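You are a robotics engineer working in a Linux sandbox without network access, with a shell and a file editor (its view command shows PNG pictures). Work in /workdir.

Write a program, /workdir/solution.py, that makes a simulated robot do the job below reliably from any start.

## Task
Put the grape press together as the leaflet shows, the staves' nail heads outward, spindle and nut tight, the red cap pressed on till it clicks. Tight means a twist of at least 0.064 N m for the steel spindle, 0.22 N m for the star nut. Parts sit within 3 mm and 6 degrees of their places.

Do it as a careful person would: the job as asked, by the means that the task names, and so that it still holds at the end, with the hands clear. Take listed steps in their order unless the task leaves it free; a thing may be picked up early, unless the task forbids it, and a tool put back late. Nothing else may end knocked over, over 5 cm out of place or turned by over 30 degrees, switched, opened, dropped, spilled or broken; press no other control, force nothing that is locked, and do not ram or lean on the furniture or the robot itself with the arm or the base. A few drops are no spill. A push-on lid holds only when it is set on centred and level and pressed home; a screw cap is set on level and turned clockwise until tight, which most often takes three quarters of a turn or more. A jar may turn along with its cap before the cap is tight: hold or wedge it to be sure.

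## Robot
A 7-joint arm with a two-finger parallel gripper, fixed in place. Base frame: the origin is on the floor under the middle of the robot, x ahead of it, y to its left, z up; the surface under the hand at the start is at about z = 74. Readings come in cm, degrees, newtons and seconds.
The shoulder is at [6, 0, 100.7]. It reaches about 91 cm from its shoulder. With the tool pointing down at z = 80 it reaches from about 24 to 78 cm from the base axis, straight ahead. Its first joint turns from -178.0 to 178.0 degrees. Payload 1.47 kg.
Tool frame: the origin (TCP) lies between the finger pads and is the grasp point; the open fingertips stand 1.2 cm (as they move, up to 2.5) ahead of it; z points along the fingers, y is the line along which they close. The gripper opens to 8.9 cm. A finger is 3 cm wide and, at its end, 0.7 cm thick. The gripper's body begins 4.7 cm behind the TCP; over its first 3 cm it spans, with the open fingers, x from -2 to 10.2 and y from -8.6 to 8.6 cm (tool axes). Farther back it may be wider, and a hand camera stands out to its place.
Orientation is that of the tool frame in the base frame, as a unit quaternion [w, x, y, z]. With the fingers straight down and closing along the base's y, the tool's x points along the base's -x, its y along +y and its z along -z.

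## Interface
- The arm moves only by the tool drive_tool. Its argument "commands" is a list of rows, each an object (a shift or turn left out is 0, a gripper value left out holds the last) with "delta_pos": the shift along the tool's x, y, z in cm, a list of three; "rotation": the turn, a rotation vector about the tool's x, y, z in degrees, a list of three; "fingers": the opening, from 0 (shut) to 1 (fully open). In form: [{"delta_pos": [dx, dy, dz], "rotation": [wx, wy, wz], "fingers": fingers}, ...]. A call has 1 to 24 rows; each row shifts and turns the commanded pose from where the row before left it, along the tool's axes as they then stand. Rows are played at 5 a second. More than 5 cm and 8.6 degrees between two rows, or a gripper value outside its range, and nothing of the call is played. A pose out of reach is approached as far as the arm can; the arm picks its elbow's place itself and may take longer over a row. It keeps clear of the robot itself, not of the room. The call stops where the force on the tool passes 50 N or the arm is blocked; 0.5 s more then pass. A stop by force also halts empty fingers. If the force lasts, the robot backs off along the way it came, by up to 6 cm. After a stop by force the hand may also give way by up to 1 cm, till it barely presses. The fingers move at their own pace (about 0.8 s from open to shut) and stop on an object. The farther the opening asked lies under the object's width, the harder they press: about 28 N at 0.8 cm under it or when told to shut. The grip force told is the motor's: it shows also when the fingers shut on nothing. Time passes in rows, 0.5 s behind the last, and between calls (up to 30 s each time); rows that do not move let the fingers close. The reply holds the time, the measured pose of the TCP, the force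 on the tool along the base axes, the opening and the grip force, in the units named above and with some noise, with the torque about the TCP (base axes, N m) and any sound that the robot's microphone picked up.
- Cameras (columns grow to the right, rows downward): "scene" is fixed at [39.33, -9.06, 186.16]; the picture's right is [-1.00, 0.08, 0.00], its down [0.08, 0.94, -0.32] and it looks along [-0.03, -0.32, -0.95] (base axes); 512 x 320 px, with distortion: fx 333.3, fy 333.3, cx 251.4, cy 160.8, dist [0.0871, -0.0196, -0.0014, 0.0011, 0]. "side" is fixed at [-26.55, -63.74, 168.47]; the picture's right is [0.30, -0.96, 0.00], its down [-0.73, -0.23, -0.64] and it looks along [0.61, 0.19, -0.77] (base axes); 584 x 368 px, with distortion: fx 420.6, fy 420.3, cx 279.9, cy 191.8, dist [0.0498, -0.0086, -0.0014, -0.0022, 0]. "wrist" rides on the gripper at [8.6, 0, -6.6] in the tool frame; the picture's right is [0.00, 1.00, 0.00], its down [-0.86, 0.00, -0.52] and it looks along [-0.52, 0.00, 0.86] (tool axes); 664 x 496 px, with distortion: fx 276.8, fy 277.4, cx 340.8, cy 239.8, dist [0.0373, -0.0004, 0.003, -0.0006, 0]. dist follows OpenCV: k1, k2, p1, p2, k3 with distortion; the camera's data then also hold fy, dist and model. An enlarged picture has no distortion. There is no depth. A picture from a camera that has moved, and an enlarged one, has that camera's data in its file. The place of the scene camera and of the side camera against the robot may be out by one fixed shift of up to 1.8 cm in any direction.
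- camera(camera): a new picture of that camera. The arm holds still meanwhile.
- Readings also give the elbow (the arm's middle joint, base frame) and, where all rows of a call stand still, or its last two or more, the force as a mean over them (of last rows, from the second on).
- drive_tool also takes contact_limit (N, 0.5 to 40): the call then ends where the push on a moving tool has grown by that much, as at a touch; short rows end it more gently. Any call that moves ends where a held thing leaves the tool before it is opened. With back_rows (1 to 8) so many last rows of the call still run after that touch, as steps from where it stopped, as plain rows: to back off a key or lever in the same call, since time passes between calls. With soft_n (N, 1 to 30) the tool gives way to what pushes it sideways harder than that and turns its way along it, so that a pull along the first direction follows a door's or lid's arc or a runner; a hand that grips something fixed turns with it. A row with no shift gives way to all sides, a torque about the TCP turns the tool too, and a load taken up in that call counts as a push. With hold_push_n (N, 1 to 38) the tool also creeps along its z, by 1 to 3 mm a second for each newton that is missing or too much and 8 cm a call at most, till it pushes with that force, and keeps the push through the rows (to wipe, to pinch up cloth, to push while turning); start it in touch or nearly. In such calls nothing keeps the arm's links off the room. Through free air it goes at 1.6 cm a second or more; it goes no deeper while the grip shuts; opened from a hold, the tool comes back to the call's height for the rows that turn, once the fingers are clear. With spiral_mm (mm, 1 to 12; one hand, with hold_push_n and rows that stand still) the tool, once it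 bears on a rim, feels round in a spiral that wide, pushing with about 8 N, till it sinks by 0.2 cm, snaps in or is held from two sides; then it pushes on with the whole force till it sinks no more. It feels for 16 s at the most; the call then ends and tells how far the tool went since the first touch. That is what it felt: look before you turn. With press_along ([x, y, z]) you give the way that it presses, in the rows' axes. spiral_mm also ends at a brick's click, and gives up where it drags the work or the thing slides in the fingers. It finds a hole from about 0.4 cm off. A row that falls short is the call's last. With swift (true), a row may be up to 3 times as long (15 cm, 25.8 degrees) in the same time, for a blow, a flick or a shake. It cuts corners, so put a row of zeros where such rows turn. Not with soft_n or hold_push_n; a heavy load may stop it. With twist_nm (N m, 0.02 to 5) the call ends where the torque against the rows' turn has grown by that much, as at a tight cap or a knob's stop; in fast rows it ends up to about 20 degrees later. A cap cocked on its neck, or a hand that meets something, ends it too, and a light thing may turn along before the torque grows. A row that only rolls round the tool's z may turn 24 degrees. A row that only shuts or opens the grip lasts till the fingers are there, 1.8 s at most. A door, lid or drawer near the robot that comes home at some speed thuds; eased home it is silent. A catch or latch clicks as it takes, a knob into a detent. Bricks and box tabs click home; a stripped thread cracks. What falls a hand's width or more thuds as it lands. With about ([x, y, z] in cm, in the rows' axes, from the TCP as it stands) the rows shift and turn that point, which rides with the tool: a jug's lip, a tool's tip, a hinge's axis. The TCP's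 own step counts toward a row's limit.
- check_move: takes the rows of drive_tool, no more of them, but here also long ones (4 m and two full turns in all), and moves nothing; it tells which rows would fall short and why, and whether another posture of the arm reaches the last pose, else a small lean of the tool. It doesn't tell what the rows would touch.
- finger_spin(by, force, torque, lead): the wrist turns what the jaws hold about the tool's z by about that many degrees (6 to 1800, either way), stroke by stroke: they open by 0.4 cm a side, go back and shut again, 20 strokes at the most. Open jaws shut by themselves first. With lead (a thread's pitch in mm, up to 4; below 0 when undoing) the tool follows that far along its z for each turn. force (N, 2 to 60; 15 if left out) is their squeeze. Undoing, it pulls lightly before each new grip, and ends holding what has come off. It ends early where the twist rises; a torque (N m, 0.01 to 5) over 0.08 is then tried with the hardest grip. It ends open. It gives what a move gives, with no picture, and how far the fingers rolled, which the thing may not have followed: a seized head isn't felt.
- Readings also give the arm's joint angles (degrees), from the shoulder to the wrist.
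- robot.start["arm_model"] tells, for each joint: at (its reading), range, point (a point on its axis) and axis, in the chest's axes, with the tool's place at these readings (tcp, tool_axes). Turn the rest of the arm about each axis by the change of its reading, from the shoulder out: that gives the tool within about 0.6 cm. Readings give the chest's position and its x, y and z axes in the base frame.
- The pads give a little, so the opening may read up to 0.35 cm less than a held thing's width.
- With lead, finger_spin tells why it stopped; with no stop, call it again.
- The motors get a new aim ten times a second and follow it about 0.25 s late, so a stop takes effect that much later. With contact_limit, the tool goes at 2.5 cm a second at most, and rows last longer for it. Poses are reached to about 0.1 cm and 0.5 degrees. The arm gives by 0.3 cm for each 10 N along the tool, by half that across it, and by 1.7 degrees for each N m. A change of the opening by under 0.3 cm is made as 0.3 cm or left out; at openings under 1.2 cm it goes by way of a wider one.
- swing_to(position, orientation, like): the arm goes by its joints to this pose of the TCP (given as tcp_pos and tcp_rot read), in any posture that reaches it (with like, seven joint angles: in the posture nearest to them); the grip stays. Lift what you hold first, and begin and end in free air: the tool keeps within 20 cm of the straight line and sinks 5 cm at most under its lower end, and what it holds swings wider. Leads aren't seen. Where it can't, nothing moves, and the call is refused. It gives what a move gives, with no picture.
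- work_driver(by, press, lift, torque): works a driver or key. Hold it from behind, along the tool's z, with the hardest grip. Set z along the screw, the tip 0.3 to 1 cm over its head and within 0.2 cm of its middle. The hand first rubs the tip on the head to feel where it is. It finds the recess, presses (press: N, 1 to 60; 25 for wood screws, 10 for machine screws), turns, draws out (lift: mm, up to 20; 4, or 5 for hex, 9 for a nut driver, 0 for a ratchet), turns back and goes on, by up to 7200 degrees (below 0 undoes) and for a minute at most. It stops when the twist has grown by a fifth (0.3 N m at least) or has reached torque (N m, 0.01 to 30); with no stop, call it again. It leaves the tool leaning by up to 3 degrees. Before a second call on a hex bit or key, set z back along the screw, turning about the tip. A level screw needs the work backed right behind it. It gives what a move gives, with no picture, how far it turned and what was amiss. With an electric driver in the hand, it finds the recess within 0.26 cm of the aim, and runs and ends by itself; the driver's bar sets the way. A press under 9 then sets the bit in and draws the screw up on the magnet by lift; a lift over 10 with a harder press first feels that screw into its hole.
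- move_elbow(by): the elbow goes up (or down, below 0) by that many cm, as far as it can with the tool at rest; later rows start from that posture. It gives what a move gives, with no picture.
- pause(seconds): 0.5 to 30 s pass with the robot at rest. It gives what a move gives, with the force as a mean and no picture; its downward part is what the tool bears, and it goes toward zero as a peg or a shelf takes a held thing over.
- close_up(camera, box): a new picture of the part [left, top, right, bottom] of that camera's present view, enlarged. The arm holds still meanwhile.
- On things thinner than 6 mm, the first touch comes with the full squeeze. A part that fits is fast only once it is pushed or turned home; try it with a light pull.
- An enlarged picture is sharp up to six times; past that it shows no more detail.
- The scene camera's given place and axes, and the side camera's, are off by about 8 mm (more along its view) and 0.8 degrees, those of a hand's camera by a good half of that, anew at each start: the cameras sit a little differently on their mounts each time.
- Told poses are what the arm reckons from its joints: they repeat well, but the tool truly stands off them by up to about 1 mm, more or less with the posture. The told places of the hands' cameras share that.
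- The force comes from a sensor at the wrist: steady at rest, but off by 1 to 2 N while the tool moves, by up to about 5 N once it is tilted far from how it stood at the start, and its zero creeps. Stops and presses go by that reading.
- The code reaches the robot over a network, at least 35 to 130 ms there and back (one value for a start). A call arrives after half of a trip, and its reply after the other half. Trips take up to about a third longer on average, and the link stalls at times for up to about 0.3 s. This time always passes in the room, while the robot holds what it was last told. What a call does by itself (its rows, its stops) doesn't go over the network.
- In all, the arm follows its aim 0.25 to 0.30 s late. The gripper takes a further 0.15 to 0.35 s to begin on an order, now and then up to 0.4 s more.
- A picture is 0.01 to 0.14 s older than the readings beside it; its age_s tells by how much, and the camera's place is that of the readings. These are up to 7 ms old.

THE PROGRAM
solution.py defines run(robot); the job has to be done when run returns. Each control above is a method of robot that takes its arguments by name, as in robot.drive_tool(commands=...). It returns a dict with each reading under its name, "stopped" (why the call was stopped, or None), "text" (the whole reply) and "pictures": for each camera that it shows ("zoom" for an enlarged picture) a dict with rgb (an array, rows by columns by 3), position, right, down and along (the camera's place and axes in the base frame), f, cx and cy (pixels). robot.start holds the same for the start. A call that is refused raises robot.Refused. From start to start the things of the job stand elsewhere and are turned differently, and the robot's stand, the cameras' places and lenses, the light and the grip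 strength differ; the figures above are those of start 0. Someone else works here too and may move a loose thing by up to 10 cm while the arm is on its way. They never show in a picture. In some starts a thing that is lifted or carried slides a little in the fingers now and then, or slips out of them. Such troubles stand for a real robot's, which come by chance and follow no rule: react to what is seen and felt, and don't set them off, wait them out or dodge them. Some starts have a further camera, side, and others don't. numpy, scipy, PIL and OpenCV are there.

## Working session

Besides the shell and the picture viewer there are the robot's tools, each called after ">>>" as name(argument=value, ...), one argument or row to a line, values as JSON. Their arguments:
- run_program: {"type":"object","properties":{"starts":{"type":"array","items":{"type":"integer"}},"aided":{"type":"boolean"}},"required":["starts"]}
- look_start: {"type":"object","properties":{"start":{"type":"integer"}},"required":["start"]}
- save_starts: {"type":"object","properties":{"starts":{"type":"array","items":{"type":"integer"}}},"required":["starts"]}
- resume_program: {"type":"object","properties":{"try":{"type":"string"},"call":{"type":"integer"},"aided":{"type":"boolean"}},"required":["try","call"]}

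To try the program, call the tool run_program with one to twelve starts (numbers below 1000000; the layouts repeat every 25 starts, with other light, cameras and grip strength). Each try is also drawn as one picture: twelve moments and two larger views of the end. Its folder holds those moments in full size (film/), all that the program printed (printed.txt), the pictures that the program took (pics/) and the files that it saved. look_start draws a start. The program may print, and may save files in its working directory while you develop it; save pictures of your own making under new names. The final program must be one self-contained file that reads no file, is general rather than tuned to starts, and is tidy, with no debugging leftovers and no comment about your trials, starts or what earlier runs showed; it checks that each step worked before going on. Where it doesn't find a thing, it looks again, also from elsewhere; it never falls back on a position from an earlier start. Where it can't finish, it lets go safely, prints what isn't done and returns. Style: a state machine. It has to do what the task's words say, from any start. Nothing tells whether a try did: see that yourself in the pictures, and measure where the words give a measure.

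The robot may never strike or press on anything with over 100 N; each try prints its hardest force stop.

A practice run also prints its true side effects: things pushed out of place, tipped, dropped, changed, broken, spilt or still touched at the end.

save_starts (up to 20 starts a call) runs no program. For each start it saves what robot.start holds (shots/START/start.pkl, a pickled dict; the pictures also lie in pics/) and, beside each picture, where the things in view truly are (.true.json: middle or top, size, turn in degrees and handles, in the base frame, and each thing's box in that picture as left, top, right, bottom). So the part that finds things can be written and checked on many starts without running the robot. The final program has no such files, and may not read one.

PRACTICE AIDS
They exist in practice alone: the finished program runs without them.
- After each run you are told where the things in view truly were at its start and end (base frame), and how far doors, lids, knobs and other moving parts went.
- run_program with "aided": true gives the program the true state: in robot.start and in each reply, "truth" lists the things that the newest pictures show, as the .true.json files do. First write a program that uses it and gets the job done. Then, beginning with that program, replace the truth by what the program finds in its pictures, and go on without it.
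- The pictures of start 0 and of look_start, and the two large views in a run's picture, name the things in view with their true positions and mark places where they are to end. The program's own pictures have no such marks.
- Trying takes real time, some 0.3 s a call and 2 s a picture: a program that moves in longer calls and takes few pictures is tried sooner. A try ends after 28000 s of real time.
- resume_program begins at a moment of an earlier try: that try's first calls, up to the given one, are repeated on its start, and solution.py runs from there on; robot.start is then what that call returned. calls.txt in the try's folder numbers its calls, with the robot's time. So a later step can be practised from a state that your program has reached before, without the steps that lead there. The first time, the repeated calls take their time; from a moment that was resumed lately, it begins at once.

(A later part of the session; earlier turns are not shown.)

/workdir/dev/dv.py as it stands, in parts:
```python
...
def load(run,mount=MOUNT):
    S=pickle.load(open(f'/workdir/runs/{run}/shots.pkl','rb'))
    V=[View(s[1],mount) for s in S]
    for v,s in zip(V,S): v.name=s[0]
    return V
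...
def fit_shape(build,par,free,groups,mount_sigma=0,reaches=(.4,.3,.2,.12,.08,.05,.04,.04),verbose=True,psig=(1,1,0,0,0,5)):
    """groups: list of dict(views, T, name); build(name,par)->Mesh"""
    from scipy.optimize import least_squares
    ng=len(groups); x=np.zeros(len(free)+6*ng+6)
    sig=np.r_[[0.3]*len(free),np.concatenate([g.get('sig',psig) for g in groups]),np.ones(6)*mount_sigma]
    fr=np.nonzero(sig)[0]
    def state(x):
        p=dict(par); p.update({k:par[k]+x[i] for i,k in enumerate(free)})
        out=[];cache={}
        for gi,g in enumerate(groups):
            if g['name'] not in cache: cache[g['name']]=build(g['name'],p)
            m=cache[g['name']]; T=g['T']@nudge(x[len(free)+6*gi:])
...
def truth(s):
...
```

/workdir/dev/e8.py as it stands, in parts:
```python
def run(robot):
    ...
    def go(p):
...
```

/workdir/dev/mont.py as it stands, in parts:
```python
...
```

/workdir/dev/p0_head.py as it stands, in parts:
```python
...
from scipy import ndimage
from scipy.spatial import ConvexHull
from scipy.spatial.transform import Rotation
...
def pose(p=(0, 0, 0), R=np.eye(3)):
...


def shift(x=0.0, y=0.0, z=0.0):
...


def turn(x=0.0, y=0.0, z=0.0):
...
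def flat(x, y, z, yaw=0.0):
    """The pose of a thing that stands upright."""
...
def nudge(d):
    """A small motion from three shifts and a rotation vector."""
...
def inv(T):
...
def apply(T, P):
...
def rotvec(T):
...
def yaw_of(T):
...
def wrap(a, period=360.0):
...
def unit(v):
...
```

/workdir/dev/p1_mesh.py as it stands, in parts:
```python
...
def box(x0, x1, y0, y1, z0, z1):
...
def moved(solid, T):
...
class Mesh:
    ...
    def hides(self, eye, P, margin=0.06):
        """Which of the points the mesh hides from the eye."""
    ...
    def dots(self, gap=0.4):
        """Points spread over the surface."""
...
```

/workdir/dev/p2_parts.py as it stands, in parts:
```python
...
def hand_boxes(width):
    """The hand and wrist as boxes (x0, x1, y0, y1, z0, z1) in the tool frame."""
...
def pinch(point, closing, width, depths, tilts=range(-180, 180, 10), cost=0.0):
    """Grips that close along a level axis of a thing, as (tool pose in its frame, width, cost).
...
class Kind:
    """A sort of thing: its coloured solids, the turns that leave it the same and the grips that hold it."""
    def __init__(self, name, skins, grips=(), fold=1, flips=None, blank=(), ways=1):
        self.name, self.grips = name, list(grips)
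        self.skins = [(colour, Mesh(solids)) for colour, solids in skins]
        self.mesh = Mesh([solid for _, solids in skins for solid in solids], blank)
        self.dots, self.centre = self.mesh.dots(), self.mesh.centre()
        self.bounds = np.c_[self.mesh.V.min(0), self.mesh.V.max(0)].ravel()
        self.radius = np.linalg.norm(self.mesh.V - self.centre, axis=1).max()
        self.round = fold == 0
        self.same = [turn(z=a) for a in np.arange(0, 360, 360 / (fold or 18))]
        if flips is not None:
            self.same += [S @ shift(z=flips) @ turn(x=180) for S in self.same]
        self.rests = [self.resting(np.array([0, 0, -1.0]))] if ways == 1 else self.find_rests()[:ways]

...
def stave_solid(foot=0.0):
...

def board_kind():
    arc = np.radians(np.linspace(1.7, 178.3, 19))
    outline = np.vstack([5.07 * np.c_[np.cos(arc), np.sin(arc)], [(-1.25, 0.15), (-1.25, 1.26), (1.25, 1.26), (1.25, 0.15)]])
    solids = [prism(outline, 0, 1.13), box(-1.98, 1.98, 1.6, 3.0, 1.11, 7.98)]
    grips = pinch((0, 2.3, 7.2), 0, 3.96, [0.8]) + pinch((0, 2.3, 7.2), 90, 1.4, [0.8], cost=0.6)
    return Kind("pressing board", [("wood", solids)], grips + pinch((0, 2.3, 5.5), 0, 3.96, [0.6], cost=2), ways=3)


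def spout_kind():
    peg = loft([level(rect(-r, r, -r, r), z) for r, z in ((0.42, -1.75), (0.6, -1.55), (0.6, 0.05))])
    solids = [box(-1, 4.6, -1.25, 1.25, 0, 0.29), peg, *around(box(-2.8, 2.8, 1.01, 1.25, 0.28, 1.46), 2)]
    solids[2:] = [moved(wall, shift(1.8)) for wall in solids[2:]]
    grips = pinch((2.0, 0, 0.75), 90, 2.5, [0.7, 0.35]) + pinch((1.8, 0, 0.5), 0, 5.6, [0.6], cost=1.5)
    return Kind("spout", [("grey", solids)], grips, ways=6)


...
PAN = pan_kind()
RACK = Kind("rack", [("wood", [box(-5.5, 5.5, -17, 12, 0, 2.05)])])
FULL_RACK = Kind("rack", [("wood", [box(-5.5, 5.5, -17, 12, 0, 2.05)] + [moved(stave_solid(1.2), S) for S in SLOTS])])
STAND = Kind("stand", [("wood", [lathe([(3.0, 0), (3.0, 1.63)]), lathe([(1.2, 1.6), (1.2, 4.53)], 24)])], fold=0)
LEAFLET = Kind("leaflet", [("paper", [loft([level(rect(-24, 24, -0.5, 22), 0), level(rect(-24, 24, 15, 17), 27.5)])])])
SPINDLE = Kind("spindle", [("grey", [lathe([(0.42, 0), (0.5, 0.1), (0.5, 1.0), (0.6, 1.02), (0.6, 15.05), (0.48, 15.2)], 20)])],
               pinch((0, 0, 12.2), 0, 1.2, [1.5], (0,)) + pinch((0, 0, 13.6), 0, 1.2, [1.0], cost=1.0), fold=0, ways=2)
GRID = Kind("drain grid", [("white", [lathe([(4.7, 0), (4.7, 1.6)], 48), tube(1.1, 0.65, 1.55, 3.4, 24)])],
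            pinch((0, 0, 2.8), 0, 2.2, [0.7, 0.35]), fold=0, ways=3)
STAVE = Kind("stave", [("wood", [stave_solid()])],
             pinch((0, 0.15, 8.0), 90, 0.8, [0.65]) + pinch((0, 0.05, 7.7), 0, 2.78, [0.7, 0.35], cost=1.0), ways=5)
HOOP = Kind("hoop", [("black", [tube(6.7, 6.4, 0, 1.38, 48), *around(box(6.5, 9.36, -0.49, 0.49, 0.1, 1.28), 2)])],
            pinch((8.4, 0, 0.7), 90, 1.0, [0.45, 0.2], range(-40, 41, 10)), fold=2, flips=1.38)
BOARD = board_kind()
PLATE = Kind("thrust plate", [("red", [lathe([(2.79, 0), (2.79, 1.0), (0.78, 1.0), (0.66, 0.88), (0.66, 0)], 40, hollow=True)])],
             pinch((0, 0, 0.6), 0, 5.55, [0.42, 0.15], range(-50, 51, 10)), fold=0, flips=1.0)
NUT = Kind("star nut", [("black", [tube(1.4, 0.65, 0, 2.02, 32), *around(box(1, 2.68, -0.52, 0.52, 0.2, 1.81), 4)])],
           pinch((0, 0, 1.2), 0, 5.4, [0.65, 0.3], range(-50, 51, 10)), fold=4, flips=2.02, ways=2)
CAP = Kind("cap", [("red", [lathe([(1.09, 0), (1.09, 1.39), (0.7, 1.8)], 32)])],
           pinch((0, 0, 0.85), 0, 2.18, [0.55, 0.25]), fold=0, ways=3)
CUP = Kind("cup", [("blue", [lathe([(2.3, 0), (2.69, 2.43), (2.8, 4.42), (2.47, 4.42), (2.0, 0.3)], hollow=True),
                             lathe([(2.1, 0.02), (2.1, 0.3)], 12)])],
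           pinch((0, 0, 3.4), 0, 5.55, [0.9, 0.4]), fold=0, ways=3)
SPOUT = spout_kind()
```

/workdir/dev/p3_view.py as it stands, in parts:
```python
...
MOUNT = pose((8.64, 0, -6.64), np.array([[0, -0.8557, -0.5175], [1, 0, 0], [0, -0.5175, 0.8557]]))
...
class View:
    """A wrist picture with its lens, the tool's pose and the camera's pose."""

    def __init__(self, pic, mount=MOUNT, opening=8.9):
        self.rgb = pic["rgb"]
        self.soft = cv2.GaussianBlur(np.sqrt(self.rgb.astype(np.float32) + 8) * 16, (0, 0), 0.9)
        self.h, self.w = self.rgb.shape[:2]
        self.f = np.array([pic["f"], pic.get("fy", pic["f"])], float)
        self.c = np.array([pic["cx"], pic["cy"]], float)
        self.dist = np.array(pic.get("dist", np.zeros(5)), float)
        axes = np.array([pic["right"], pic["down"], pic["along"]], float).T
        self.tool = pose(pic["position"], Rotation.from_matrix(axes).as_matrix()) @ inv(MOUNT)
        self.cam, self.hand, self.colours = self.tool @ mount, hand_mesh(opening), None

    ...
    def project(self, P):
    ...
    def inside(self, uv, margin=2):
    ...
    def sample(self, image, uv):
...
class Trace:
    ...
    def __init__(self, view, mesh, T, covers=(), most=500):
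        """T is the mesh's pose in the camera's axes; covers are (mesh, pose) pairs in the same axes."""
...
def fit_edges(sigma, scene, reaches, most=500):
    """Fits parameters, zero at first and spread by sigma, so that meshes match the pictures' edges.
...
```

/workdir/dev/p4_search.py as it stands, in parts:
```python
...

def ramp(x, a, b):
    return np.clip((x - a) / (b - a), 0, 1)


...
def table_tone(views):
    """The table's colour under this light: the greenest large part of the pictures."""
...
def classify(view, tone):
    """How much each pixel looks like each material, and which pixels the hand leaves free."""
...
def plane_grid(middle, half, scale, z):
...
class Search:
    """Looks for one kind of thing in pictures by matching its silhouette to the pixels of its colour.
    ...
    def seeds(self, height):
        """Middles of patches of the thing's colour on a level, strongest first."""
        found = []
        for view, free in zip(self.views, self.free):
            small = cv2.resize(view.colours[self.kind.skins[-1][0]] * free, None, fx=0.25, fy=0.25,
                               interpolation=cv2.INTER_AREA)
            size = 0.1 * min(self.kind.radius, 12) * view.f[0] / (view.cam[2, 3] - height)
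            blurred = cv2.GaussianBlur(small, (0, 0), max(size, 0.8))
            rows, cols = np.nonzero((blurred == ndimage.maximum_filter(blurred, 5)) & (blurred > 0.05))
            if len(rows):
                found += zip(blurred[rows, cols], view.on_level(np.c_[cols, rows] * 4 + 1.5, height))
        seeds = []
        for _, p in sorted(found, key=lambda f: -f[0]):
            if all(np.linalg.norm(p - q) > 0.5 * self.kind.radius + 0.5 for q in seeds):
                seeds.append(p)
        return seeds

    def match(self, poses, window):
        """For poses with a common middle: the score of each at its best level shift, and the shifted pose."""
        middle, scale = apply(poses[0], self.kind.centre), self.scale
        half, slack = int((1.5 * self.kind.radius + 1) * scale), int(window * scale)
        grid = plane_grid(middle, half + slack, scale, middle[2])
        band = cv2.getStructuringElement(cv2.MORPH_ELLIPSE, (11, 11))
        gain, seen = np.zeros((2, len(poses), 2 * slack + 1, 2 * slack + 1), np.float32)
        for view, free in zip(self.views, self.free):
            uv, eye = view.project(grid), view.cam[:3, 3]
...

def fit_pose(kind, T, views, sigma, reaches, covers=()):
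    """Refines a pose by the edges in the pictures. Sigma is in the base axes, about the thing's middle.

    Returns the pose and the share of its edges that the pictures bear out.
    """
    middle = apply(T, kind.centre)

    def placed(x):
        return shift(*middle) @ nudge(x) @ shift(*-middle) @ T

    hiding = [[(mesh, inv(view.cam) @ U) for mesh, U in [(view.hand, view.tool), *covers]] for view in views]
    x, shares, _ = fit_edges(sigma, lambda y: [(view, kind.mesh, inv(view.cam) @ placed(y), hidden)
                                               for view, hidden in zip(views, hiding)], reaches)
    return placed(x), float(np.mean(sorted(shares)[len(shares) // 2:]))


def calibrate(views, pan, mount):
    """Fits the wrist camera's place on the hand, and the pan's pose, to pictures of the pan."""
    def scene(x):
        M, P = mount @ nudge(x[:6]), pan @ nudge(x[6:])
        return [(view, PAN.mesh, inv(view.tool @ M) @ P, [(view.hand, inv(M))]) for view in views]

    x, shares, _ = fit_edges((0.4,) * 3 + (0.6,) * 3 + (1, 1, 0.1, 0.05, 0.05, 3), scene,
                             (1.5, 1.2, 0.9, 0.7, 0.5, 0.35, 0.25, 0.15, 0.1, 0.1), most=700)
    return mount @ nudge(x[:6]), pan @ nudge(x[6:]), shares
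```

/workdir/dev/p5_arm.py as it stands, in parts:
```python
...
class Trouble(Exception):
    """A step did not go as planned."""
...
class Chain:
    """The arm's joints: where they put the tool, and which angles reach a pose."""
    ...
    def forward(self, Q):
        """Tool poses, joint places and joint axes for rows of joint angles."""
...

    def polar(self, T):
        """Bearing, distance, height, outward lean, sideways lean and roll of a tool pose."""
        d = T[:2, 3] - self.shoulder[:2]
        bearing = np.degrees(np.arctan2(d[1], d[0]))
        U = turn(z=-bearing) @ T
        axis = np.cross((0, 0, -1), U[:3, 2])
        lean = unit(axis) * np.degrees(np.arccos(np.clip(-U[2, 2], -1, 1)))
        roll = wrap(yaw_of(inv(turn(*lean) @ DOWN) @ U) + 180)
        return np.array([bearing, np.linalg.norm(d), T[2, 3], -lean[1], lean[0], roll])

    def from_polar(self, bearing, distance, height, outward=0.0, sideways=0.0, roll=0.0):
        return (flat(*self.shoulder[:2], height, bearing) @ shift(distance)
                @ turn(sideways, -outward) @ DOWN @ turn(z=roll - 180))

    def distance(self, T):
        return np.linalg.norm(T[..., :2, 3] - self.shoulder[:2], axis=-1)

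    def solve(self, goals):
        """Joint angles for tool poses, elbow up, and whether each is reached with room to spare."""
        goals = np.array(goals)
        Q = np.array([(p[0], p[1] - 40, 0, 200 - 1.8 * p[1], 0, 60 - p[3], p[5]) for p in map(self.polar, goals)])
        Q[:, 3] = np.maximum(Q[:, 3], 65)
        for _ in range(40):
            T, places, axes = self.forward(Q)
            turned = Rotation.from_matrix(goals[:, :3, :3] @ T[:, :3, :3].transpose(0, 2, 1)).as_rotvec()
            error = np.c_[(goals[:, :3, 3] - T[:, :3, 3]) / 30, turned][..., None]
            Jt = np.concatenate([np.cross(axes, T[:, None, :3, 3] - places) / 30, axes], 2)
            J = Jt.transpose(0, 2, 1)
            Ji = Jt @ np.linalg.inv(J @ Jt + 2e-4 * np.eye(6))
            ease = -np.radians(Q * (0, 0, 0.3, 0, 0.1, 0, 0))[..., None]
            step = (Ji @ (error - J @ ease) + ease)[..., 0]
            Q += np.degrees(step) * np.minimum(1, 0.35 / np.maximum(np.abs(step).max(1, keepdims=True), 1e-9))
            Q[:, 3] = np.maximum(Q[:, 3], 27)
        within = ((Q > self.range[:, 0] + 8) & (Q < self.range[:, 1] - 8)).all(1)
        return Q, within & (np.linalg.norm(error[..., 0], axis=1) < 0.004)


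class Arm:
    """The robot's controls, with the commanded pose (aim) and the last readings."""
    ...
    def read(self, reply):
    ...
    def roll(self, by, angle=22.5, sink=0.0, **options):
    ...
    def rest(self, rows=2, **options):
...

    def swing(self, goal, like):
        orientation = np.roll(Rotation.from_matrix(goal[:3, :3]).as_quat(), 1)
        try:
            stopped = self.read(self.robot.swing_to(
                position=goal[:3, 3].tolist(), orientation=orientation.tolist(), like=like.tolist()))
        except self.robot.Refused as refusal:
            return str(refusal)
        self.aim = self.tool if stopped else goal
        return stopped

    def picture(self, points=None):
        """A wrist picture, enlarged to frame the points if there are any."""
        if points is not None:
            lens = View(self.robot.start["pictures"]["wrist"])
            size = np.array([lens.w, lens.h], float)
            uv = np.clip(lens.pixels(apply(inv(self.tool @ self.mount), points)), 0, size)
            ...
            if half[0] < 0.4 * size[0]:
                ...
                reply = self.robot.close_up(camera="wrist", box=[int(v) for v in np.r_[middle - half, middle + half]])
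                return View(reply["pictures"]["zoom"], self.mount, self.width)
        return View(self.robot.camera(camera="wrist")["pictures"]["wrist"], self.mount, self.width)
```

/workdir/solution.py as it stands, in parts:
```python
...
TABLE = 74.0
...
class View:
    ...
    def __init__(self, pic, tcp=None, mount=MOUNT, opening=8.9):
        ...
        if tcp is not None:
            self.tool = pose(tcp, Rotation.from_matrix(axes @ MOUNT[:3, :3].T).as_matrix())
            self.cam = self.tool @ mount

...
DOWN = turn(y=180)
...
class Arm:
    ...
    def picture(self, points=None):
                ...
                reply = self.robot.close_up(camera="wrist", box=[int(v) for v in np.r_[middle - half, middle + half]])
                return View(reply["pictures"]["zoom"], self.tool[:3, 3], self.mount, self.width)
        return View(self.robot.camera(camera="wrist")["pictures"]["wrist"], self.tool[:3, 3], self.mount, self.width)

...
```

```bash
cd /workdir/dev; python3 - <<'E'
s=open('p3_view.py').read()
s=s.replace("def __init__(self, pic, mount=MOUNT, opening=8.9):","def __init__(self, pic, tcp, mount=MOUNT, opening=8.9):")
s=s.replace('''self.tool = pose(pic["position"], Rotation.from_matrix(axes).as_matrix()) @ inv(MOUNT)''','''self.tool = pose(tcp, Rotation.from_matrix(axes @ MOUNT[:3, :3].T).as_matrix())''')
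open('p3_view.py','w').write(s)
s=open('p5_arm.py').read().replace("self.mount, self.width)","self.tool[:3, 3], self.mount, self.width)").replace('''if there are any."""
''','''if there are any."""
        self.rest(1)
'''); open('p5_arm.py','w').write(s)
s=open('dv.py').read().replace("    V=[View(s[1],mount) for s in S]\n","""    V=[View(s[1],s[2],mount) for s in S]
    if run.startswith('020'):
        st=pickle.load(open(f'/workdir/shots/{run[9:]}/start.pkl','rb')); off=Rotation.from_quat(np.roll(st['tcp_rot'],-1)).as_matrix().T@(np.array(st['pictures']['wrist']['position'])-st['tcp_pos'])
        V=[View(s[1],np.array(s[1]['position'])-v.tool[:3,:3]@off,mount) for s,v in zip(S,V)]
"""); open('dv.py','w').write(s)
s=open('p4_search.py').read()
s=s[:s.index("def calibrate(")]+'''def calibrate(views, pan):
    """The wrist camera's pose on the hand, and the pan's pose, from pictures of the pan."""
    sightings = []
    for view in views:
        starts = Search(PAN, [view]).match([pan], 2.5)[0][1]
        ray = unit(apply(starts, (0, 0, 7)) - view.cam[:3, 3])
        T, share = max((fit_pose(PAN, shift(*ray * d) @ starts, [view], (1, 1, 1, 0.7, 0.7, 2), (0.7, 0.5, 0.35, 0.25, 0.15, 0.1))
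                        for d in (-1.4, -0.7, 0, 0.7, 1.4)), key=lambda f: f[1])
        if share > 0.55:
            sightings.append((view.tool, apply(inv(view.cam) @ T, MARKS), share))

    def errors(x):
        gaps = [apply(tool @ MOUNT @ nudge(x[:6]), seen) - apply(pan @ nudge(x[6:]), MARKS) for tool, seen, _ in sightings]
        return np.r_[np.ravel(gaps) / 0.08, x / ((0.5,) * 6 + (2, 2, 0.05, 0.05, 0.05, 3))]

    x = least_squares(errors, np.zeros(12), loss="soft_l1").x
    print(np.round([s[2] for s in sightings],2), np.abs(errors(x)[:-12]*.08).reshape(len(sightings),-1).max(1).round(2))
    return MOUNT @ nudge(x[:6]), pan @ nudge(x[6:]), len(sightings)


'''
s=s.replace("def ramp(","MARKS = np.array([(9, 0, 8), (-9, 0, 8), (0, 9, 8), (0, -9, 8), (0, 0, 0)])\n\n\ndef ramp(")
open('p4_search.py','w').write(s)
s=open('p0_head.py').read().replace("from scipy.spatial import","from scipy.optimize import least_squares\nfrom scipy.spatial import"); open('p0_head.py','w').write(s)
E
cat > t7.py <<'E'
from dv import *
import time
F=pickle.load(open('../tmp/found.pkl','rb')); MM={}
for s in range(12):
    V=load(f'020_start{s}'); t=time.time(); tone=table_tone(V[:3]); [classify(v,tone) for v in V]
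    P0=F[s][0][1]; P0=flat(*P0[:2,3],74,yaw_of(P0))
    M,P,n=calibrate(V,P0); d=inv(MOUNT)@M; tr=truth(s)['press pan'][0]
    print('   ',s,d[:3,3].round(2),rotvec(d).round(2),(apply(P,(4.9,0,0))-tr[:3,3]).round(2),round(time.time()-t,1))
    MM[s]=(M,P)
pickle.dump(MM,open('../tmp/mounts.pkl','wb'))
E
python3 t7.py
```

```text
[0.87 0.79 0.87 0.79 0.75 0.81] [0.08 0.06 0.16 0.04 0.07 0.08]
    0 [-0.4   0.44 -0.33] [-0.19 -0.5   0.48] [ 0.07 -0.04  0.3 ] 2.2
[0.85 0.78 0.81 0.78 0.75 0.78] [0.1  0.05 0.15 0.05 0.07 0.04]
    1 [ 0.37 -0.27  0.42] [-0.73 -0.12 -0.11] [ 0.08 -0.15  0.25] 2.0
[0.87 0.79 0.86 0.79 0.76 0.81] [0.07 0.06 0.14 0.08 0.07 0.05]
    2 [-0.01  0.3  -0.51] [-0.27 -0.34  0.26] [0.01 0.02 0.11] 2.1
[0.74 0.76 0.89 0.82 0.8  0.77] [0.2  0.1  0.11 0.05 0.06 0.05]
    3 [-0.16  0.04  0.01] [-0.7   0.13  0.17] [-0.06 -0.14  0.15] 2.0
[0.83 0.79 0.7  0.78 0.71 0.79] [0.1  0.31 0.11 0.07 0.1  0.07]
    4 [-0.04  0.32 -0.57] [0.34 0.12 0.4 ] [-0.04  0.05  0.44] 1.9
[0.6  0.71 0.74 0.74 0.72 0.76] [1.15 0.04 0.1  0.03 0.04 0.08]
    5 [0.69 0.47 0.45] [-0.24 -0.29 -0.1 ] [0.09 0.05 0.1 ] 2.2
[0.84 0.77 0.87 0.8  0.75 0.83] [0.08 0.14 0.11 0.06 0.03 0.05]
    6 [-0.43  0.18 -0.52] [-0.09  0.46  0.29] [ 0.07 -0.02  0.26] 2.2
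[0.88 0.59 0.83 0.81 0.76 0.79] [0.09 0.39 0.14 0.07 0.07 0.05]
    7 [ 0.49  0.36 -1.17] [-0.35 -0.22 -0.65] [ 0.1  -0.13  0.26] 2.1
[0.92 0.79 0.81 0.78 0.75 0.8 ] [0.05 0.04 0.1  0.04 0.06 0.04]
    8 [ 0.05 -0.37  1.16] [-0.37  0.05  0.22] [ 0.01 -0.05  0.12] 1.8
[0.88 0.82 0.8  0.79 0.74 0.8 ] [0.07 0.16 0.11 0.06 0.04 0.06]
    9 [0.4  0.01 0.36] [ 0.16 -0.02  0.44] [0.02 0.21 0.32] 2.1
[0.83 0.8  0.79 0.8  0.76 0.81] [0.02 0.06 0.17 0.05 0.07 0.03]
    10 [ 0.42 -0.29  0.37] [ 0.04 -0.17  0.4 ] [-0.05  0.02  0.24] 2.0
[0.86 0.79 0.87 0.82 0.74 0.81] [0.04 0.17 0.09 0.03 0.04 0.07]
    11 [-0.17  0.33 -0.35] [ 0.21  0.02 -0.17] [0.16 0.05 0.27] 2.2
```

```bash
cd /workdir/dev; df -h /workdir | tail -1; du -sh ../runs; python3 - <<'E'
from dv import *
S=pickle.load(open('../shots/4/start.pkl','rb')); c=Chain(S); print(c.range.T)
Q=np.array([[0,0,0,j,0,60,0] for j in (10,15,20,25,27,30,40,50,60,90,120,150,160,170)],float)
T,P,A=c.forward(Q); print(np.linalg.norm(P[:,5]-c.shoulder,axis=1))
print(P[9]-c.shoulder); print(A[9]); print(apply(inv(T[9]),P[9]))
E
```

```text
/dev/vda        252G  1.9G   80G   3% /
471M	../runs
[[-175. -116. -175.   -3. -175.  -95. -175.]
 [ 175.  118.  175.  181.  175.  178.  175.]]
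[64.467 64.722 64.855 64.864 64.834 64.752 64.16  63.082 61.529 54.149 43.134 29.293 24.243 19.076]
[[ 0.     0.     0.   ]
 [ 0.    -0.     0.   ]
 [ 0.001 -0.005 29.297]
 [ 5.247 -0.004 29.297]
 [39.493 -0.02  37.046]
 [39.493 -0.02  37.046]
 [50.925 -0.023 32.451]]
[[ 0.     0.     1.   ]
 [ 0.     1.     0.   ]
 [-0.    -0.     1.   ]
 [ 0.     1.     0.   ]
 [ 1.    -0.    -0.   ]
 [ 0.     1.    -0.   ]
 [ 0.5   -0.    -0.866]]
[[-60.326  -0.011 -12.331]
 [-60.326  -0.011 -12.331]
 [-45.68   -0.004 -37.705]
 [-41.136  -0.007 -35.082]
 [ -7.602  -0.001 -24.674]
 [ -7.602  -0.001 -24.674]
 [  0.002  -0.003 -14.98 ]]
```

```bash
cd /workdir/dev; python3 - <<'E'
s=open('p5_arm.py').read()
s=s.lstrip('\n')
a=s.index("    def polar(self, T):"); b=s.index("    def from_polar")
s=s[:a]+'''    def polar(self, T):
        """Bearing, distance, height, outward lean, sideways lean and roll of tool poses."""
        d = T[..., :2, 3] - self.shoulder[:2]
        c, s = np.moveaxis(unit(d), -1, 0)[..., None]
        out, side, up = c * T[..., 0, :3] + s * T[..., 1, :3], c * T[..., 1, :3] - s * T[..., 0, :3], T[..., 2, :3]
        lean = unit(np.stack([out[..., 2], side[..., 2]], -1)) * np.degrees(np.arccos(np.clip(-up[..., 2:], -1, 1)))
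        roll = np.degrees(np.arctan2(side[..., 0] + out[..., 1], side[..., 1] - out[..., 0]))
        return np.stack([np.degrees(np.arctan2(d[..., 1], d[..., 0])), np.linalg.norm(d, axis=-1), T[..., 2, 3],
                         lean[..., 0], lean[..., 1], wrap(roll + 180)], -1)

'''+s[b:]
a=s.index("    def distance(self, T):"); b=s.index("    def solve")
s=s[:a]+'''    def distance(self, T):
        return np.linalg.norm(T[..., :2, 3] - self.shoulder[:2], axis=-1)

    def wrist(self, T):
        """Where the forearm ends, from the shoulder, when the arm stretches least."""
        z = T[..., :3, 2]
        W = T[..., :3, 3] - 24.67 * z - self.shoulder
        return W - 7.6 * unit(W - (W * z).sum(-1, keepdims=True) * z)

    def spare(self, T):
        """How much reach is left at tool poses."""
        span = np.linalg.norm(self.wrist(T), axis=-1)
        return np.minimum(64.5 - span, span - 20)

    def forearm(self, T):
        """A frame at the forearm's end, its z towards the raised elbow, and the forearm's box in it."""
        W = self.wrist(T)
        span = np.linalg.norm(W)
        side = unit(np.cross((0, 0, 1), W))
        angle = np.arccos(np.clip((span ** 2 + 35.1 ** 2 - 29.8 ** 2) / (2 * span * 35.1), -1, 1))
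        z = Rotation.from_rotvec(side * angle).apply(-W / span)
        return pose(W + self.shoulder, np.c_[np.cross(side, z), side, z]), np.array([(-6, 6, -7, 7, -5, 30)])

'''+s[b:]
a=s.index("    def swing(self"); 
s=s[:a]+'''    def raise_elbow(self):
        if abs(self.joints[2]) > 25:
            self.read(self.robot.move_elbow(by=20))

    def picture(self):
        """A wrist picture, taken once the arm is at rest."""
        self.rest(1)
        return View(self.robot.camera(camera="wrist")["pictures"]["wrist"], self.tool[:3, 3], self.mount, self.width)


'''
open('p5_arm.py','w').write(s)

s=open('p4_search.py').read()
a=s.index("def fit_pose("); b=s.index("def calibrate(")
s=s[:a]+'''def fit_pose(kind, T, views, sigma, reaches, covers=(), frame=None):
    """Refines a pose by the edges in the pictures. Covers, as (mesh, pose), may hide some of them.

    Sigma is in the axes of `frame`, or in the base axes about the thing's middle.
    Returns the pose and the share of its edges that the pictures bear out.
    """
    frame = shift(*apply(T, kind.centre)) if frame is None else frame
    local = inv(frame) @ T
    eyes = [inv(view.cam) for view in views]
    hiding = [[(mesh, eye @ U) for mesh, U in [(view.hand, view.tool), *covers]] for view, eye in zip(views, eyes)]
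    x, shares, _ = fit_edges(sigma, lambda y: [(view, kind.mesh, eye @ frame @ nudge(y) @ local, hidden)
                                               for view, eye, hidden in zip(views, eyes, hiding)], reaches)
    return frame @ nudge(x) @ local, float(np.mean(sorted(shares)[len(shares) // 2:]))


def colour_share(kind, T, view, covers=()):
    """How much of the thing's visible surface has its colour in a picture."""
    colour, mesh = kind.skins[-1]
    P = apply(T, mesh.dots(0.4) if len(kind.skins) > 1 else kind.dots)
    P = P[::len(P) // 400 + 1]
    P = P[view.inside(view.project(P))]
    for other, U in [(view.hand, view.tool), *covers]:
        P = P[~other.hides(apply(inv(U), view.cam[:3, 3]), apply(inv(U), P))]
    return float(view.sample(view.colours[colour], view.project(P)[None]).mean()) if len(P) > 5 else 0.0


'''+s[b:]
s=s.replace('''    colour, mesh = kind.skins[-1]
    P = apply(T, mesh.dots(0.4) if len(kind.skins) > 1 else kind.dots)
    P = P[::len(P) // 400 + 1]
''','''    P = apply(T, kind.dots[::len(kind.dots) // 400 + 1])
''').replace("view.colours[colour], view.project(P)[None]","view.colours[kind.colour], view.project(P)[None]").replace("view.colours[self.kind.skins[-1][0]]","view.colours[self.kind.colour]")
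a=s.index("    def errors(x):\n        gaps")
s=s[:a]+'''    if len(sightings) < 4:
        return None

    def errors(x):
        marks = apply(pan @ flat(x[6], x[7], 0, x[8]), MARKS)
        gaps = [apply(tool @ MOUNT @ nudge(x), seen) - marks for tool, seen in sightings]
        return np.r_[np.ravel(gaps) / 0.08, x[:6] / 0.5]

    x = least_squares(errors, np.zeros(9), loss="soft_l1").x
    return MOUNT @ nudge(x), pan @ flat(x[6], x[7], 0, x[8])


'''
s=s.replace("MARKS), share))","MARKS)))").replace("if share > 0.55:","if share > 0.62:").replace("starts = Search","start = Search").replace("apply(starts,","apply(start,").replace("@ starts,","@ start,")
s=s.replace('''        for view, free in zip(self.views, self.free):
            uv, eye = view.project(grid), view.cam[:3, 3]
            visible = view.sample(free, uv) * view.inside(uv)
            if visible[half:-half, half:-half].max() == 0 and visible.mean() < 0.2:
                continue
''','''        for view, free in self.best_views(middle):
            uv, eye = view.project(grid), view.cam[:3, 3]
            visible = view.sample(free, uv) * view.inside(uv)
''')
s=s.replace('''    def match(self''','''    def best_views(self, middle):
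        """The three pictures, with their free pixels, that show a place best."""
        patch = plane_grid(middle, 4, 4 / self.kind.radius, middle[2])

        def merit(pair):
            uv = pair[0].project(patch)
            shown = (pair[0].sample(pair[1], uv) * pair[0].inside(uv)).mean()
            return shown ** 2 / np.linalg.norm(pair[0].cam[:3, 3] - middle)

        return sorted(zip(self.views, self.free), key=merit)[-3:]

    def match(self''')
open('p4_search.py','w').write(s)

s=open('p2_parts.py').read()
s=s.replace('''        self.name, self.grips = name, list(grips)
''','''        self.name, self.grips, self.colour = name, list(grips), skins[-1][0]
''')
s=s.replace('''        self.bounds = np.c_[self.mesh.V.min(0), self.mesh.V.max(0)].ravel()
''','''        self.bounds = np.c_[self.mesh.V.min(0), self.mesh.V.max(0)].reshape(1, 6)
''')
a=s.index("FULL_RACK ="); b=s.index("STAND =")
s=s[:a]+s[b:]
s=s.replace('''RACK = Kind("rack", [("wood", [box(-5.5, 5.5, -17, 12, 0, 2.05)])])''','RACK = rack_kind([])')
s=s.replace('''def board_kind():''','''def rack_kind(slots):
    """The rack, with staves in the given slots."""
    return Kind("rack", [("wood", [box(-5.5, 5.5, -17, 12, 0, 2.05)] + [moved(stave_solid(1.2), S) for S in slots])])


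def board_kind():''')
s=s.replace("grips = pinch((2.0, 0, 0.75), 90, 2.5, [0.7, 0.35]) + pinch((1.8, 0, 0.5), 0, 5.6, [0.6], cost=1.5)","grips = (pinch((3.1, 0, 0.75), 90, 2.5, [0.7, 0.35], cost=0.2) + pinch((1.9, 0, 0.75), 90, 2.5, [0.7, 0.35])\n             + pinch((1.8, 0, 0.5), 0, 5.6, [0.6], cost=1.5))")
s=s.replace("pinch((0, 0, 2.8), 0, 2.2, [0.7, 0.35])","pinch((0, 0, 2.8), 0, 2.2, [0.55, 0.3], range(-180, 180, 4))")
open('p2_parts.py','w').write(s)
E
cat > p6_world.py <<'E'
# ---------------------------------------------------------------- what stands where, and room to move

class Thing:
    """One thing on the table. Its pose is None while it is unknown or in the hand."""

    def __init__(self, kind):
        self.kind, self.base, self.local, self.fitted = kind, None, None, False

    @property
    def pose(self):
        return self.local if self.base is None else self.base.pose @ self.local

    def put(self, T, base=None):
        """Sets the pose. With a base, the thing follows when that is found elsewhere."""
        self.base, self.local = base, T if base is None else inv(base.pose) @ T


def summits(P, cell=0.3):
    """The highest of the points over each cell of the table."""
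    P = P[np.argsort(-P[:, 2])]
    return P[np.unique(np.round(P[:, :2] / cell) @ (10000, 1), return_index=True)[1]]


def corners(boxes):
    B = boxes.reshape(-1, 3, 2)
    return np.concatenate([B[:, (0, 1, 2), (i, j, k)] for i in (0, 1) for j in (0, 1) for k in (0, 1)])


def rise(T, boxes, P, margin):
    """How far boxes in the frame T must go straight up to stand a margin clear above the points."""
    C = apply(T, corners(boxes))
    low, high = C.min(0) - 1.8 * margin, C.max(0) + 1.8 * margin
    P = P[(P > low).all(1) & (P[:, :2] < high[:2]).all(1)]
    Q, down = apply(inv(T), P), np.where(np.abs(T[2, :3]) < 1e-6, 1e-6, -T[2, :3])
    ends = np.sort((boxes.reshape(-1, 3, 2) + (-margin, margin)) / down[:, None], 2)
    Q = (Q / down).astype(np.float32)
    most = 0.0
    for enter, leave in ends.transpose(0, 2, 1):
        last = (leave - Q).min(1)
        most = last[last > (enter - Q).max(1)].max(initial=most)
    return float(most)


def arch(z):
    """The lowest concave curve over the values."""
    z, i = np.array(z, float), 0
    while i < len(z) - 1:
        j = i + 1 + int(((z[i + 1:] - z[i]) / np.arange(1, len(z) - i)).argmax())
        z[i:j + 1], i = np.linspace(z[i], z[j], j - i + 1), j
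    return z


class World:
    """The things as last seen, and the free room between them."""

    def __init__(self, chain):
        self.chain, self.outline = chain, None
        self.pan, self.leaflet, self.rack, self.stand = Thing(PAN), Thing(LEAFLET), Thing(RACK), Thing(STAND)
        self.parts = [Thing(kind) for kind in (SPINDLE, GRID, BOARD, BOARD, HOOP, CUP, PLATE, NUT, CAP, SPOUT, *[STAVE] * 10)]

    def known(self, *skip):
        return [thing for thing in (self.pan, self.leaflet, self.rack, self.stand, *self.parts)
                if thing.local is not None and thing not in skip]

    def points(self, *skip):
        return summits(np.vstack([np.zeros((1, 3))] + [apply(t.pose, t.kind.dots) for t in self.known(*skip)]))

    def covers(self, thing, T):
        """The meshes, with their poses, that may hide some of a thing at a pose."""
        middle = apply(T, thing.kind.centre)
        return [(other.kind.mesh, other.pose) for other in self.known(thing, self.leaflet)
                if np.linalg.norm(apply(other.pose, other.kind.centre) - middle) < other.kind.radius + thing.kind.radius + 8]

    def on_table(self, p):
        """How far inside the table's edge a place is."""
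        return cv2.pointPolygonTest(self.outline, (float(p[0]), float(p[1])), True)

    def level(self, p):
        """The height of the flat surface at a place."""
        if self.rack.local is not None:
            x, y, _ = apply(inv(self.rack.pose), p)
            if abs(x) < 5.5 and -17 < y < 12:
                return TABLE + 2.05
        if self.pan.local is not None:
            x, y, _ = apply(inv(self.pan.pose), p)
            if -9.9 < x < 19.7 and abs(y) < 9.8:
                return TABLE + (8.6 if np.hypot(x, y) < 9 else 1.0)
        return TABLE

    def lift(self, T, width, P, load=None, margin=1.2):
        """How far the tool must go up for the arm and its load, as (kind, pose in the hand), to be well clear."""
        frames = [(T, hand_boxes(width)), self.chain.forearm(T)] + ([(T @ load[1], load[0].bounds)] if load else [])
        return max(max(rise(F, boxes, P, margin), TABLE + margin - apply(F, corners(boxes))[:, 2].min())
                   for F, boxes in frames)

    def route(self, start, goal, width, load=None):
        """Tool poses up from the start, round the shoulder over everything and down to the goal."""
        chain, P = self.chain, self.points()
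        a, b = chain.polar(start), chain.polar(goal)
        b[0] = a[0] + wrap(b[0] - a[0])
        pace = np.array([1 / 4.2 * np.radians(max(a[1], b[1])), 1 / 4.2, 1 / 4.2, 1 / 7.8, 1 / 7.8, 1 / 7.8])
        for pull, lean in ((0, 0), (4, 0), (0, 15), (8, 0), (4, 15), (0, 30), (14, 0), (10, 20), (20, 10)):
            t = np.linspace(0, 1, int(2.5 * np.linalg.norm((b - a) * pace) + pull + lean / 2) + 2)[:, None]
            Q = a + t * (b - a) + np.minimum(1, 4 * np.minimum(t, 1 - t)) * (0, -pull, 0, lean, 0, 0)
            Q[:, 2] += [self.lift(chain.from_polar(*q), width, P, load) for q in Q]
            Q[1:-1, 2] = ndimage.maximum_filter1d(Q[:, 2], 3)[1:-1]
            Q[:, 2] = arch(Q[:, 2])
            steps = np.diff(Q, axis=0) * pace
            way = np.r_[0, np.cumsum(np.maximum(np.linalg.norm(steps[:, :3], axis=1), np.linalg.norm(steps[:, [0, 3, 4, 5]], axis=1)))]
            marks = np.linspace(0, way[-1], int(way[-1]) + 2)
            poses = [chain.from_polar(*q) for q in np.stack([np.interp(marks, way, column) for column in Q.T], 1)]
            if chain.spare(np.array(poses[1:-1] + [goal])).min() > -0.1:
                up, down = poses[0][2, 3] - start[2, 3] > 0.2, poses[-1][2, 3] - goal[2, 3] > 0.2
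                return poses[:1] * 2 * int(up) + poses[1:] + [poses[-1], goal] * int(down)
        raise Trouble("there is no free way for the arm")

    def vantage(self, point, roll, width, away=11.0):
        """A tool pose with about this roll from which the camera sees a point from near by."""
        P, bearing = self.points(), self.chain.polar(shift(*point) @ DOWN)[0]
        for lean in range(0, 61, 10):
            T = self.chain.from_polar(bearing, 50, 0, lean, 0, roll * (1 - lean / 80))
            T = shift(*(point - apply(T, (1.5, 0, away)))) @ T
            T = shift(z=self.lift(T, width, P)) @ T
            if self.chain.spare(T) > 1.5:
                return T
        raise Trouble("a place is out of the camera's reach")

    def free_spots(self, thing, rest, near, avoid=()):
        """Poses on the bare table, in easy reach, where a thing could be set down in a resting pose."""
        grid = plane_grid(self.chain.shoulder, 160, 2.0, TABLE)
        taken = np.ones(grid.shape[:2], np.uint8)
        cv2.fillConvexPoly(taken, np.int32((self.outline[:, 0] - grid[0, 0, :2]) * 2), 0)
        cells = np.int32(np.round((np.vstack([self.points(thing), *avoid]) - grid[0, 0])[:, :2] * 2).clip(0, 320))
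        taken[cells[:, 1], cells[:, 0]] = 1
        room = ndimage.distance_transform_edt(1 - taken) / 2
        places = grid[::4, ::4].reshape(-1, 3)
        distance = np.linalg.norm(places[:, :2] - self.chain.shoulder[:2], axis=1)
        places = places[(distance > 36) & (distance < 65) & (room[::4, ::4].ravel() > 1)]
        spins = [turn(z=a) @ rest for a in range(0, 360, 30)]
        feet = np.array([apply(S, summits(thing.kind.dots, 1.0))[:, :2] for S in spins])
        cells = np.int32(np.round((places[:, None, None, :2] + feet - grid[0, 0, :2]) * 2).clip(0, 320))
        gap = room[cells[..., 1], cells[..., 0]].min(2)
        cost = np.linalg.norm(places - near, axis=1) / 8 - np.minimum(gap.mean(1), 6) + 99 * (gap.max(1) < 1.5)
        chosen = []
        for k in np.argsort(cost)[:np.count_nonzero(cost < 50)]:
            if len(chosen) < 3 and all(np.linalg.norm(places[k] - places[j]) > 7 for j in chosen):
                chosen.append(k)
        return [[shift(*places[k]) @ S for S, g in zip(spins, gap[k]) if g >= 1.5] for k in chosen]


# ---------------------------------------------------------------- choosing a grip

class Station:
    """Equally good poses of a thing at which the hand is to take it or let it go.

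    The hand may let go up to `drop` above them. Lifted says whether the thing is carried from or to there.
    """

    def __init__(self, world, thing, poses, drop=0.0, roll=0.0, lifted=True):
        self.world, self.kind, self.poses, self.drop, self.lifted = world, thing.kind, poses, drop, lifted
        self.points = world.points(thing)
        grips = self.kind.grips
        self.tools = np.array(poses)[None] @ np.array([G for G, _, _ in grips])[:, None]
        _, _, _, outward, sideways, rolls = np.moveaxis(world.chain.polar(self.tools), -1, 0)
        self.bounds = np.abs(rolls - roll) / 250 + np.abs(sideways) / 50 + np.maximum(-outward / 30, outward / 150)
        hands = {width: corners(hand_boxes(width)) for width in {width for _, width, _ in grips}}
        lowest = np.array([(T[:, 2, :3] @ hands[width].T).min(1) + T[:, 2, 3] for T, (_, width, _) in zip(self.tools, grips)])
        self.bounds[(lowest < TABLE + 0.1) | (np.abs(rolls) > 158) | (np.abs(sideways) > 55) | (outward < -50)
                    | (self.tools[..., 2, 2] > -0.34) | (np.abs(self.tools[..., 2, 1]) > 0.45)
                    | (world.chain.spare(self.tools) < 0.3)] = np.inf

    def best(self, g):
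        """The best way to use grip g here, as (cost, tool pose, the thing's pose, opening), or None."""
        G, width, _ = self.kind.grips[g]
        best, own = None, None
        for k in np.argsort(self.bounds[g]):
            cost, T = self.bounds[g, k], self.tools[g, k]
            if cost == np.inf or best and cost > best[0] - 0.15:
                break
            if own is None or not np.allclose(own[0], T[2, :3], atol=0.02):
                own = T[2, :3], rise(T, hand_boxes(width + 0.25), apply(self.poses[k], self.kind.dots), 0.0)
            if own[1] > 0:
                continue
            for opening, extra in ((min(width + 1.6, 8.8), 0.0), (width + 0.8, 0.2)):
                boxes = np.vstack([hand_boxes(opening), hand_boxes(width)[:4]])
                above = rise(T, boxes, self.points, 0.25)
                if above > self.drop + 0.01:
                    continue
                lift = self.world.lift(T, opening, self.points, (self.kind, inv(G)) if self.lifted else None)
                spare = self.world.chain.spare(shift(z=lift) @ T)
                tight = rise(T, boxes, self.points, 0.8) > above + 0.7
                total = cost + extra + 0.5 * above + 0.6 * tight + 0.25 * max(2.5 - spare, 0)
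                if spare > 0.1 and (best is None or total < best[0]):
                    best = total, T, self.poses[k], opening
        return best


class Plan:
    """A grip with the tool's poses and openings for taking a thing and for letting it go."""

    def __init__(self, grip, take, leave):
        self.grip, self.width, _ = grip
        _, self.take, self.source, self.opening = take
        _, self.leave, self.target, self.release = leave


def choose_grip(source, target):
    """The easiest grip that works at both stations, or None."""
    grips = source.kind.grips
    own = np.array([cost for _, _, cost in grips])
    bounds = own + source.bounds.min(1) + target.bounds.min(1)
    found = []
    for g in np.argsort(bounds):
        if bounds[g] == np.inf or len(found) >= 12 or found and bounds[g] > min(f[0] for f in found) - 0.2:
            break
        leave = target.best(g)
        take = leave and source.best(g)
        if take:
            found.append((own[g] + take[0] + leave[0], Plan(grips[g], take, leave)))
    for _, plan in sorted(found, key=lambda f: f[0]):
        if source.world.chain.solve([plan.take, plan.leave])[1].all():
            return plan
    return None


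E
cat > t8.py <<'E'
from dv import *
S=pickle.load(open('../shots/4/start.pkl','rb')); c=Chain(S)
for p in ((10,50,90,20,-10,70),(-40,60,80,-15,30,-150),(0,40,80,0,0,0)): print(c.polar(c.from_polar(*p)), c.spare(c.from_polar(*p)))
T=c.from_polar(0,60,80,0,0,0); Q,ok=c.solve([T]); print(c.forward(Q)[1][0,3:6],c.forearm(T)[0])
E
python3 t8.py
```

```text
[ 10.  50.  90.  20. -10.  70.] 15.951132217822519
[ -40.   60.   80.  -15.   30. -150.] 4.407587034514897
[ 0. 40. 80.  0.  0.  0.] 12.643535347753009
[[ 27.482  -0.013 121.301]
 [ 58.408  -0.012 104.674]
 [ 58.408  -0.012 104.674]] [[  0.474   0.     -0.88   58.41 ]
 [ -0.      1.      0.     -0.012]
 [  0.88    0.      0.474 104.67 ]
 [  0.      0.      0.      1.   ]]
```

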